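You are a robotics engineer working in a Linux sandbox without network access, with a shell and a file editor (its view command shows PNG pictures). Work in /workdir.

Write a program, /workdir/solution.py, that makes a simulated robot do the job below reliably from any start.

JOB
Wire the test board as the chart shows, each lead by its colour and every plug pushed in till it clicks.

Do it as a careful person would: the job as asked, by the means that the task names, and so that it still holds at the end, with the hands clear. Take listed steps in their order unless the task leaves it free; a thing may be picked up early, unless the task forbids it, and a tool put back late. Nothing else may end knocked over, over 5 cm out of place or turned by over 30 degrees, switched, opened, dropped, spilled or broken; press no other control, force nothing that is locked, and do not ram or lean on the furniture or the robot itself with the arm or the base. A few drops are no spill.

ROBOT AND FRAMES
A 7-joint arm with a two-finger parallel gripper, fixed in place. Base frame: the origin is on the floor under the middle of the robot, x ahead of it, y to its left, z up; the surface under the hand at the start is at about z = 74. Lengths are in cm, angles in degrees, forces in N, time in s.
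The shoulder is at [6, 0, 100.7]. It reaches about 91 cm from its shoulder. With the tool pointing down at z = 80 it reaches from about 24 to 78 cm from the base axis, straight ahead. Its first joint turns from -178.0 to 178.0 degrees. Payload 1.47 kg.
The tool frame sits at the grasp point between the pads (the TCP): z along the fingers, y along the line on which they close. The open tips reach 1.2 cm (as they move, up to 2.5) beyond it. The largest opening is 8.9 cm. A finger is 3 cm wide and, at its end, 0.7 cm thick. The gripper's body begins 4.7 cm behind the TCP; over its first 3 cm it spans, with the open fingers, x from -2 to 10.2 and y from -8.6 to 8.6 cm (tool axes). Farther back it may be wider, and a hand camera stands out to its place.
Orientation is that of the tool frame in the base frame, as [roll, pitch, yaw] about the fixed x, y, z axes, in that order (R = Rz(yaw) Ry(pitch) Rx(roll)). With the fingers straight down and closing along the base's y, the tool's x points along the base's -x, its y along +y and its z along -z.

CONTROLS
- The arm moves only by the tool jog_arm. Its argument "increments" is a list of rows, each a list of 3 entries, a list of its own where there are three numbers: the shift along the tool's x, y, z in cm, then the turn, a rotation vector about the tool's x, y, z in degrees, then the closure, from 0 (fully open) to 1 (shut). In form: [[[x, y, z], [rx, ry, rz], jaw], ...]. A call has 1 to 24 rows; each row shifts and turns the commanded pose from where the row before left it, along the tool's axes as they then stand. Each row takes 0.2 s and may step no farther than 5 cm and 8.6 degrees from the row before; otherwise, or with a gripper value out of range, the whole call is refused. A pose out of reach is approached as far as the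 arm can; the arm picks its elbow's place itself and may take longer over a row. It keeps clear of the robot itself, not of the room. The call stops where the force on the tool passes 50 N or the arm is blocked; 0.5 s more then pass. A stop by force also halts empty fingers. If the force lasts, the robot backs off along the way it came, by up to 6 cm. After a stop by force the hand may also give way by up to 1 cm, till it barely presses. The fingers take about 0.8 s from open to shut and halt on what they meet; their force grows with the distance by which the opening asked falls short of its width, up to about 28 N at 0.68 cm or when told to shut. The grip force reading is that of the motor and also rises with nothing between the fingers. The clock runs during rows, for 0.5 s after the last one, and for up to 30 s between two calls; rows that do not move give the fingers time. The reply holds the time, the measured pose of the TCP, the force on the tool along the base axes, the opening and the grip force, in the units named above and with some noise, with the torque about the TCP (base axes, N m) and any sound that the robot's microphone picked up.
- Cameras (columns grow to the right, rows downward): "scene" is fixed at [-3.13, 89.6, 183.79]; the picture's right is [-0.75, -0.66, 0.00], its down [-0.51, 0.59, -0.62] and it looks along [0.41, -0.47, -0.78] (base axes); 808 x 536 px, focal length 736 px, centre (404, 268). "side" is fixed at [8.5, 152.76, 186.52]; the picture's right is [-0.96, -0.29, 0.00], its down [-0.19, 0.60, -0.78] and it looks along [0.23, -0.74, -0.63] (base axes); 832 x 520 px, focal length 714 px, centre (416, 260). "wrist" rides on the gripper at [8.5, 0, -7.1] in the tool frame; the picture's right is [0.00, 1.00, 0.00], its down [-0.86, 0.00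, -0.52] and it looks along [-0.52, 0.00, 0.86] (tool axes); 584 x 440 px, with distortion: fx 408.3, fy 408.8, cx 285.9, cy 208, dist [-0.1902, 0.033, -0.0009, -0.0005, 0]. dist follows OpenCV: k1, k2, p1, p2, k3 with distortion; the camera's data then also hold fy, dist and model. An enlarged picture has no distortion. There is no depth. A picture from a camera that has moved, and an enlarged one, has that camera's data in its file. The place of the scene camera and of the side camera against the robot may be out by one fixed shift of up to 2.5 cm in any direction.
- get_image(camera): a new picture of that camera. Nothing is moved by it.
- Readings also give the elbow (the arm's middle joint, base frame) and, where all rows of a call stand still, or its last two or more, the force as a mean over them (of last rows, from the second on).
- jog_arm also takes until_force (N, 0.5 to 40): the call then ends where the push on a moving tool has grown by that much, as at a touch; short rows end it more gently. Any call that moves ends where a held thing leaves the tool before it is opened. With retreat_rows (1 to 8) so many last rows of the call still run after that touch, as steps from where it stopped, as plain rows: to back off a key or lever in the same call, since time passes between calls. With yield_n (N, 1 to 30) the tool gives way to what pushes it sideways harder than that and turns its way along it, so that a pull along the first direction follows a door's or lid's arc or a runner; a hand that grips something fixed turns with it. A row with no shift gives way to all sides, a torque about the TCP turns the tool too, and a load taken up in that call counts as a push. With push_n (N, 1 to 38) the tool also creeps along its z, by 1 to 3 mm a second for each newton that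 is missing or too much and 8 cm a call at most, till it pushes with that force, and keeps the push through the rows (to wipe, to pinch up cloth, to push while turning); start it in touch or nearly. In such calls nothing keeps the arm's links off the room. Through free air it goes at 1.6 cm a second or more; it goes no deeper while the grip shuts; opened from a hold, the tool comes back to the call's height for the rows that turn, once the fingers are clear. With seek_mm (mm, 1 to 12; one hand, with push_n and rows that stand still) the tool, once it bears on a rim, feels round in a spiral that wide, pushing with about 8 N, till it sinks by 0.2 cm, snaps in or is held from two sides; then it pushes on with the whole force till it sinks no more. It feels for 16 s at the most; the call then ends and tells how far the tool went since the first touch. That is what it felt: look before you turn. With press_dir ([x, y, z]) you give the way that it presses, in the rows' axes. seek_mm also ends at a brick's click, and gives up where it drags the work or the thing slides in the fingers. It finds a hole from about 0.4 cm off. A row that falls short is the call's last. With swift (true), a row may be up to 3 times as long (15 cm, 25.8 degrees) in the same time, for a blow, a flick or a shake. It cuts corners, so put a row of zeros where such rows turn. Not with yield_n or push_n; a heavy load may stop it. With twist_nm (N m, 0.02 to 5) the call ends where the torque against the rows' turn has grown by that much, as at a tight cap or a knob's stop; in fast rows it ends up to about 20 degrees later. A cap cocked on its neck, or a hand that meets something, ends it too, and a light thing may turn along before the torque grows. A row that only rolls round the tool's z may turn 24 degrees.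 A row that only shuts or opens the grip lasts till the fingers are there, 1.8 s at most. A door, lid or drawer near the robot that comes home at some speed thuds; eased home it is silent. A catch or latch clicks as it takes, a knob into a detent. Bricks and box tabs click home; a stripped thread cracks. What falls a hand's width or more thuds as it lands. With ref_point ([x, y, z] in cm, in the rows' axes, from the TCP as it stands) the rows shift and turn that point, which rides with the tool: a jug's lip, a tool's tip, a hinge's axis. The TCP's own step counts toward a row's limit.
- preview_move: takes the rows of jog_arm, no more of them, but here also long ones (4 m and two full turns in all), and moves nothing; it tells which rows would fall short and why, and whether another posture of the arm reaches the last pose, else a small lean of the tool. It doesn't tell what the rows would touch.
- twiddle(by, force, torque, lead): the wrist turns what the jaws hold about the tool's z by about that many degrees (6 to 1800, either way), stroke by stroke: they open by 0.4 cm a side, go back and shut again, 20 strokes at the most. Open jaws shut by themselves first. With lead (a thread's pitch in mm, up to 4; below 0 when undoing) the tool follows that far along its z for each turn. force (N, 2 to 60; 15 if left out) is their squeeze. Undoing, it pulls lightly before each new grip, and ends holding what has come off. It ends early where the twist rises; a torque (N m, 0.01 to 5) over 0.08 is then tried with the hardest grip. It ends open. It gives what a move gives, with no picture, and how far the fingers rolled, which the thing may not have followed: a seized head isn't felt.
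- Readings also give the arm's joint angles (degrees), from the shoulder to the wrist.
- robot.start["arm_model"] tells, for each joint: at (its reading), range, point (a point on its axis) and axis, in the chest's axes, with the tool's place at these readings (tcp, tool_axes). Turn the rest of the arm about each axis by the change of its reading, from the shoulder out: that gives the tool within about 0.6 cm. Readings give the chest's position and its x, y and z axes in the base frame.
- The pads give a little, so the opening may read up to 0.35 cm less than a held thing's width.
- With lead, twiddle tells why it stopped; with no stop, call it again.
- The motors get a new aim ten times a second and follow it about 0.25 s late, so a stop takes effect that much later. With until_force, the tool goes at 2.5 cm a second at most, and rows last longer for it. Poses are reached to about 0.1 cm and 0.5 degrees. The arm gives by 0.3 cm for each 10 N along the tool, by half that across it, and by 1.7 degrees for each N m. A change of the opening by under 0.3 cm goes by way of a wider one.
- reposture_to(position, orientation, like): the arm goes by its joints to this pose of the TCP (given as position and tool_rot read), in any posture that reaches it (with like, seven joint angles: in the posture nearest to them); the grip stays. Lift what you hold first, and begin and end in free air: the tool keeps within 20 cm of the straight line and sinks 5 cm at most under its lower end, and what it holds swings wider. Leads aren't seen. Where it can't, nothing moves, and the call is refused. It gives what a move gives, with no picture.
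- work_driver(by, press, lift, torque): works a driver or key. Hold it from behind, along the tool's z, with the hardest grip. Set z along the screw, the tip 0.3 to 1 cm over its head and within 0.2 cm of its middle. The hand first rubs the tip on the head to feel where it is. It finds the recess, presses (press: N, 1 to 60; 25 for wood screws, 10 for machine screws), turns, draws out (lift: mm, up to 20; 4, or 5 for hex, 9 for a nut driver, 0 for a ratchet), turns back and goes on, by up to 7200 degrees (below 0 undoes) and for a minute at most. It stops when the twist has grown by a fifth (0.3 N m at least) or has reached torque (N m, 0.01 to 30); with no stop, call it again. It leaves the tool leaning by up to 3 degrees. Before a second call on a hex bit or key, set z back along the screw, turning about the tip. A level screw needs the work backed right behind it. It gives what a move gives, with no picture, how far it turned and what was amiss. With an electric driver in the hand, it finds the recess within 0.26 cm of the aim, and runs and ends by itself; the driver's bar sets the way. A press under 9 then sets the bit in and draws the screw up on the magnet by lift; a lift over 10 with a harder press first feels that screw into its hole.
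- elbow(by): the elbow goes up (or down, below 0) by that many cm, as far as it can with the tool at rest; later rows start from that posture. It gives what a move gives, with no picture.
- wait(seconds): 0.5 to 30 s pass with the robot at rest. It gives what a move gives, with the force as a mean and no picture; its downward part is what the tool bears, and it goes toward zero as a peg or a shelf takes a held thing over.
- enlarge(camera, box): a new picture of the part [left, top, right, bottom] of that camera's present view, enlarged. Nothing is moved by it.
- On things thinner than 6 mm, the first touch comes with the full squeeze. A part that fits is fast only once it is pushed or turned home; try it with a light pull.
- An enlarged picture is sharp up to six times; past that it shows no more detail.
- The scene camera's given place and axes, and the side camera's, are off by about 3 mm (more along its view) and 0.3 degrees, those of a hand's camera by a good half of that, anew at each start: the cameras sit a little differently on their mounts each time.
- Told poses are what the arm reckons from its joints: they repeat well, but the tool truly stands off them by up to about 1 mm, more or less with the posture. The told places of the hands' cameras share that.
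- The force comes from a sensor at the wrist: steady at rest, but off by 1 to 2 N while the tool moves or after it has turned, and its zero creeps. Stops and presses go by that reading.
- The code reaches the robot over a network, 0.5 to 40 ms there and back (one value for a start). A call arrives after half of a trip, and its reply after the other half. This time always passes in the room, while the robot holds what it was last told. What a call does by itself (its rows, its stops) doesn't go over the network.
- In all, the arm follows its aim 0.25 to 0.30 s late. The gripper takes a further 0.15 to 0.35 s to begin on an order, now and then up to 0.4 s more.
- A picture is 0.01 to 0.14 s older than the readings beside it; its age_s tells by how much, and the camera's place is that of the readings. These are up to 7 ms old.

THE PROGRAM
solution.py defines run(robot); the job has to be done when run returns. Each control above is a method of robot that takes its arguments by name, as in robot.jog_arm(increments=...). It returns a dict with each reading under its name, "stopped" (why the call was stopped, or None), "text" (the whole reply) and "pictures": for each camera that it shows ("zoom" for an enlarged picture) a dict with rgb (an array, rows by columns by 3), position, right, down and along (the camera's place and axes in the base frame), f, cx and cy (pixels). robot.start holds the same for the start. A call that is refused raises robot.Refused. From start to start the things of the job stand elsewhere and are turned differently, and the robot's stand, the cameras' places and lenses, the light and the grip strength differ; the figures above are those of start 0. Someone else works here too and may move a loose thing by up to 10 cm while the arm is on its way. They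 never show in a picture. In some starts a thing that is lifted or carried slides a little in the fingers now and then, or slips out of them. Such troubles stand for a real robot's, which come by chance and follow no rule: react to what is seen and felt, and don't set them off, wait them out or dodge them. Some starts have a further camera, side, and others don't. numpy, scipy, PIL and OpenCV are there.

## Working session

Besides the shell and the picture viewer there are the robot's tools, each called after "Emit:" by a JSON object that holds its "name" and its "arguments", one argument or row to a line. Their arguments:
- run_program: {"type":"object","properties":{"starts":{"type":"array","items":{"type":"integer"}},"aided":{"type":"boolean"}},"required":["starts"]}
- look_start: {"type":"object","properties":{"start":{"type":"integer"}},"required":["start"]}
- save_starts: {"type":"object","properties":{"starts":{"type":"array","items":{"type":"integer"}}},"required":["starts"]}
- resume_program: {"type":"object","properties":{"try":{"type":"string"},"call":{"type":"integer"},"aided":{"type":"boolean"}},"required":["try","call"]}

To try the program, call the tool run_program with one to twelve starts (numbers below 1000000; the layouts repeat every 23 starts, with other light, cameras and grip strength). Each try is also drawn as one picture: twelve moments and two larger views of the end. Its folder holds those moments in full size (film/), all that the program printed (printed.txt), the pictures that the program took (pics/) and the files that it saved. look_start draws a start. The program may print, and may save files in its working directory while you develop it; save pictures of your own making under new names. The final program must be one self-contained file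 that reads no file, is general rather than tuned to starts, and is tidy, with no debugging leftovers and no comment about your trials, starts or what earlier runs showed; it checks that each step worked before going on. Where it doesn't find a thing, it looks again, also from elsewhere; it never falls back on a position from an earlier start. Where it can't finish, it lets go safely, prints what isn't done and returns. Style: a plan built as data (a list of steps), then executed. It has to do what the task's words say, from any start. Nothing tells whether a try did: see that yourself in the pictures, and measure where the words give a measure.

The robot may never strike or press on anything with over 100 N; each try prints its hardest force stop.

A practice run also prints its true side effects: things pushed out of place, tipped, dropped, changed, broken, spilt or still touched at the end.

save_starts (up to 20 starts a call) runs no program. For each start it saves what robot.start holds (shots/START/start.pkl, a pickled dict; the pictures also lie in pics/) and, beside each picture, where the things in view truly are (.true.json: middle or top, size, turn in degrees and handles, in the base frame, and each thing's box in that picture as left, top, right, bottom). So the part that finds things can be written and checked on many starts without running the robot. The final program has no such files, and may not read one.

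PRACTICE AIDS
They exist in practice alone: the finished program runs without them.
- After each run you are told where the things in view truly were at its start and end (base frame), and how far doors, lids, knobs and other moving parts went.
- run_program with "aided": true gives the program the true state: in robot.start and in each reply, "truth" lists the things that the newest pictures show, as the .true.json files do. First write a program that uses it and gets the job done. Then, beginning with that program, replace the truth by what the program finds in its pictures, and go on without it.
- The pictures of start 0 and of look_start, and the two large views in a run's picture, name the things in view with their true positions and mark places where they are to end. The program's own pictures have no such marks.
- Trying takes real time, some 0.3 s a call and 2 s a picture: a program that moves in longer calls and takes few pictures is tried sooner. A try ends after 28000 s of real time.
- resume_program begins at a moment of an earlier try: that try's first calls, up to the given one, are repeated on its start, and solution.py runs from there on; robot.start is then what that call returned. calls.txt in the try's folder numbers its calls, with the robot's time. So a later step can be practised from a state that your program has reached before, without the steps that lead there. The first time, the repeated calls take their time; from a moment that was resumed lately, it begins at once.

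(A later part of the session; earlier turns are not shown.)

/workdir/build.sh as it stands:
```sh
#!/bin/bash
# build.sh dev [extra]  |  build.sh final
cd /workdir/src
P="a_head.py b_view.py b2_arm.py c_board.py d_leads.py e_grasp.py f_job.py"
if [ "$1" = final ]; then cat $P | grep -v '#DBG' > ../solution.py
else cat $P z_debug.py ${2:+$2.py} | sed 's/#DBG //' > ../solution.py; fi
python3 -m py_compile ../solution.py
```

```bash
cd /workdir; cat > t31.py <<'E'
import numpy as np
# per start: yellow, white, red, green, blue plug pairs (x, y) as reported
D={461:"-2.4 63.5 21.1 63.7 11.1 63.6 33.2 63.8 -14.0 63.4 6.6 63.6 15.6 63.7 27.2 63.8 2.1 63.5 -8.0 63.4",
465:"58.8 28.3 58.8 4.8 58.8 14.8 58.8 -7.3 58.8 19.4 58.8 40.0 58.7 -1.2 58.8 10.3 58.8 34.0 58.7 23.8",
467:"63.7 26.9 63.6 3.3 63.6 13.3 63.5 -8.7 63.6 17.9 63.7 38.4 63.5 -2.7 63.6 8.9 63.7 32.5 63.7 22.3",
468:"58.2 17.2 59.1 40.8 58.6 27.3 57.8 5.2 58.8 31.8 59.6 52.4 58.0 11.2 58.4 22.8 59.4 46.4 58.9 36.3",
471:"58.6 31.5 59.0 7.9 58.8 18.0 59.3 -4.1 58.7 22.5 58.4 43.1 58.9 13.5 59.2 1.9 58.7 27.0 58.5 37.1",
472:"59.4 45.7 58.8 22.1 58.5 10.1 59.1 32.2 59.2 36.8 59.7 57.3 58.9 27.7 58.6 16.1 59.2 41.2 59.6 51.3",
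476:"68.8 -21.2 52.2 -37.9 43.7 -46.4 59.3 -30.8 62.4 -27.6 77.0 -12.9 56.1 -33.9 47.9 -42.2 72.8 -17.2 65.6 -24.4",
477:"64.2 29.3 63.8 5.7 64.1 15.8 63.6 -6.3 64.6 40.9 64.2 20.3 63.7 -0.3 64.0 11.3 64.2 24.8 64.4 34.9",
478:"58.9 32.0 59.0 8.4 59.0 -3.6 59.0 18.5 58.9 23.0 58.9 43.6 58.9 14.0 59.0 2.4 58.9 37.6 58.9 27.5",
479:"63.0 -20.3 45.9 -36.6 53.2 -29.7 37.2 -44.9 71.4 -12.3 56.5 -26.5 50.0 -32.7 41.6 -40.8 67.1 -16.4 59.7 -23.4",
482:"58.6 24.5 59.0 1.0 58.9 11.0 59.4 -11.1 58.4 36.1 58.8 15.5 59.0 6.6 59.3 -5.1 58.7 20.0 58.5 30.1",
705:"75.7 6.6 58.6 -9.5 49.8 -17.8 65.9 -2.6 69.2 0.5 84.2 14.6 54.1 -13.7 62.6 -5.7 79.8 10.5 72.5 3.6"}
S=np.array([23.6,17.6,12,7.5,3,-1.5,-6,-11.6,-17.6,-23.6]); C="yywwrrggbb"
for k,t in D.items():
    P=np.array(t.split(),float).reshape(-1,2); m=P.mean(0); u=np.linalg.svd(P-m)[2][0]
    if m[0]*u[1]-m[1]*u[0]<0: u=-u
    s=(P-m)@u+S.mean(); o=np.argsort(-s); d=(P-m)@[u[1],-u[0]]
    print(k,"".join(C[i] for i in o)=="rbybrwgygw","along %.2f depth %.2f"%(np.abs(s[o]-S).max(),np.abs(d).max()))
E
python3 t31.py; ./build.sh final; cmp solution.py runs/042_start705/solution.py && echo identical; grep -nE "open\(|pickle|DBG|truth|#" solution.py | head -40; ls runs/042_start705/film | tail -4
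```

```text
461 True along 0.09 depth 0.04
465 True along 0.05 depth 0.08
467 True along 0.07 depth 0.05
468 True along 0.02 depth 0.06
471 True along 0.00 depth 0.06
472 True along 0.09 depth 0.09
476 True along 0.06 depth 0.04
477 True along 0.01 depth 0.11
478 True along 0.00 depth 0.06
479 True along 0.07 depth 0.05
482 True along 0.08 depth 0.11
705 True along 0.09 depth 0.02
identical
19:# The board: each socket's place along it, and its blocks as (right end, left end, height, colour).
32:# The chart: where its rows and columns lie from its table's top left corner, and its tints against the paper.
41:# The leads.
48:BODY = np.array([1.5, 0.7, 0.7])  # half sizes
53:# The hand, in the tool frame.
59:# The work: where the wrist camera stands and what it aims at for a survey of the leads.
65:SAFE_STRIP = 16.5  # farther than this from the board, a lead is near the table's edge
66:TWIST_LENGTH = 13.0  # leads that touch over a longer stretch may be wound round each other
67:STRETCH = 25.0  # a free end nearer than this to the seated one is pushed off by the stiff cable
68:# Tries at a socket: force, search width in mm, aim above the socket, and how far the pin is tipped up.
83:# ---------------------------------------------------------------- geometry
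150:CHART = Pose(np.array([9.5, 0.0, 10.8]), turn(Y, 30))  # roughly: its lower edge, with z up the sheet
163:# ---------------------------------------------------------------- pictures
233:# ---------------------------------------------------------------- the arm
374:# ---------------------------------------------------------------- finding the board
527:# ---------------------------------------------------------------- finding the leads
838:# ---------------------------------------------------------------- choosing grasps
956:    slide: np.ndarray = field(default_factory=lambda: np.zeros(3))  # the fingers' last stretch, along the table
957:    socket: str = None  # None if the hold only serves to shift the plug
958:    landing: Pose = None  # where to dangle the lead, if it has to be laid anew first
1155:# ---------------------------------------------------------------- the job
1165:        self.face_views = []  # the board's face as it was first seen
1166:        self.wiring = {}  # colour: its two sockets, the left one first
1167:        self.clicked = {}  # socket: the colour of the plug that clicked into it
1169:        self.shifts = dict.fromkeys(COLOURS, 0)  # how often a lead was merely shifted since its last click
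1170:        self.failures = []  # the hand poses that were tried in vain since the last click
1171:        self.unseen = dict.fromkeys(COLOURS, 0)  # for how many surveys a lead has lacked a plug
1172:        self.pops = 0  # plugs that were heard to come out and are not yet accounted for
1173:        self.twins = None  # colour: the lead that was first found wound round this one
1175:        self.far_end = None  # where the cable's other end lies, while a plug is held
1177:    # ---- looking
1244:    # ---- finding the board and the chart
1300:    # ---- deciding what to take next
1374:    # ---- handling a plug
08_493s.png
09_617s.png
10_852s.png
11_902s.png
```

View /workdir/runs/042_start705/film.png

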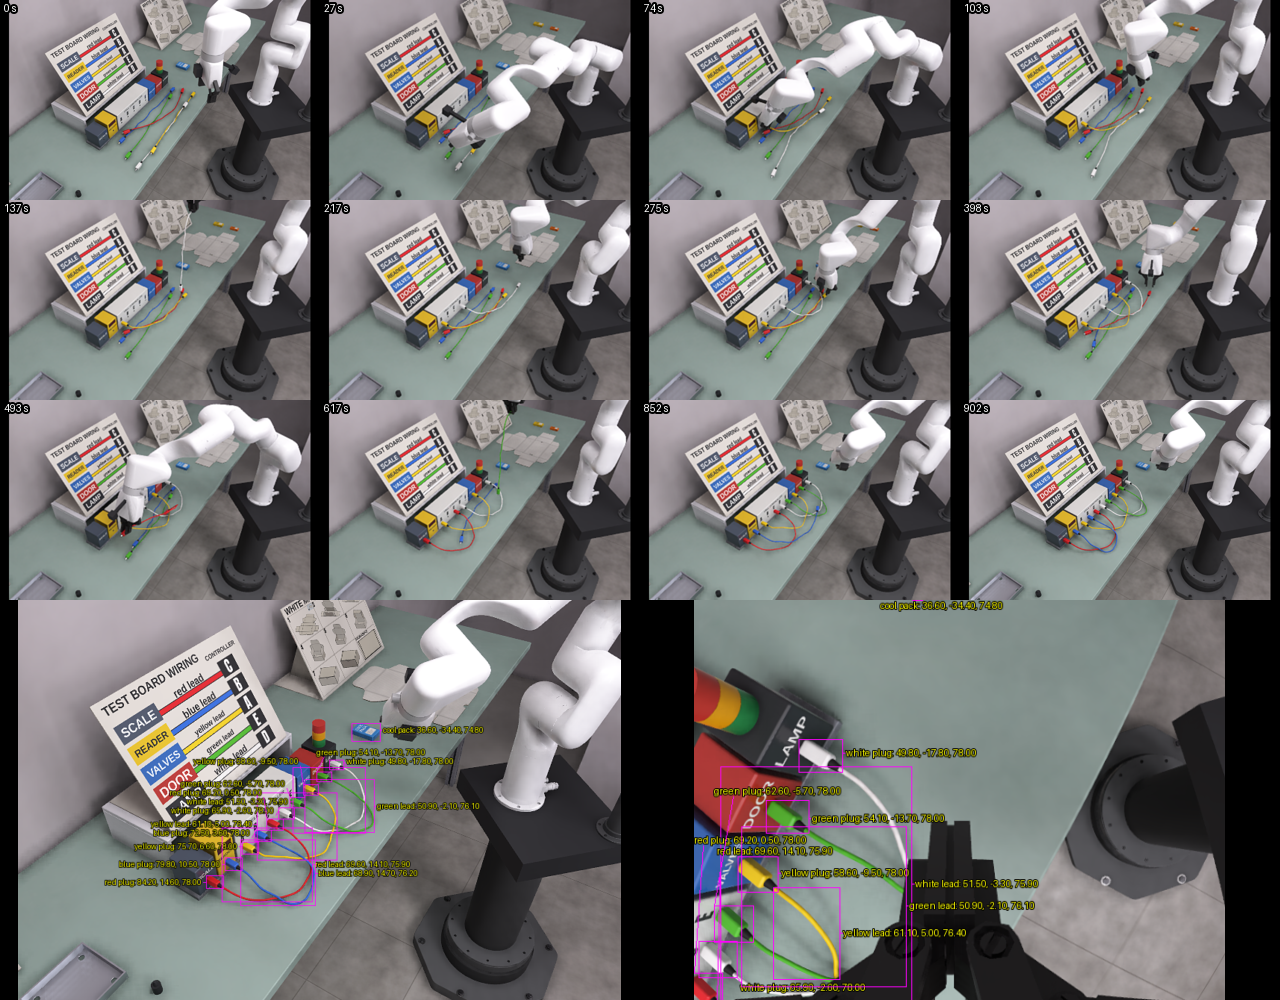

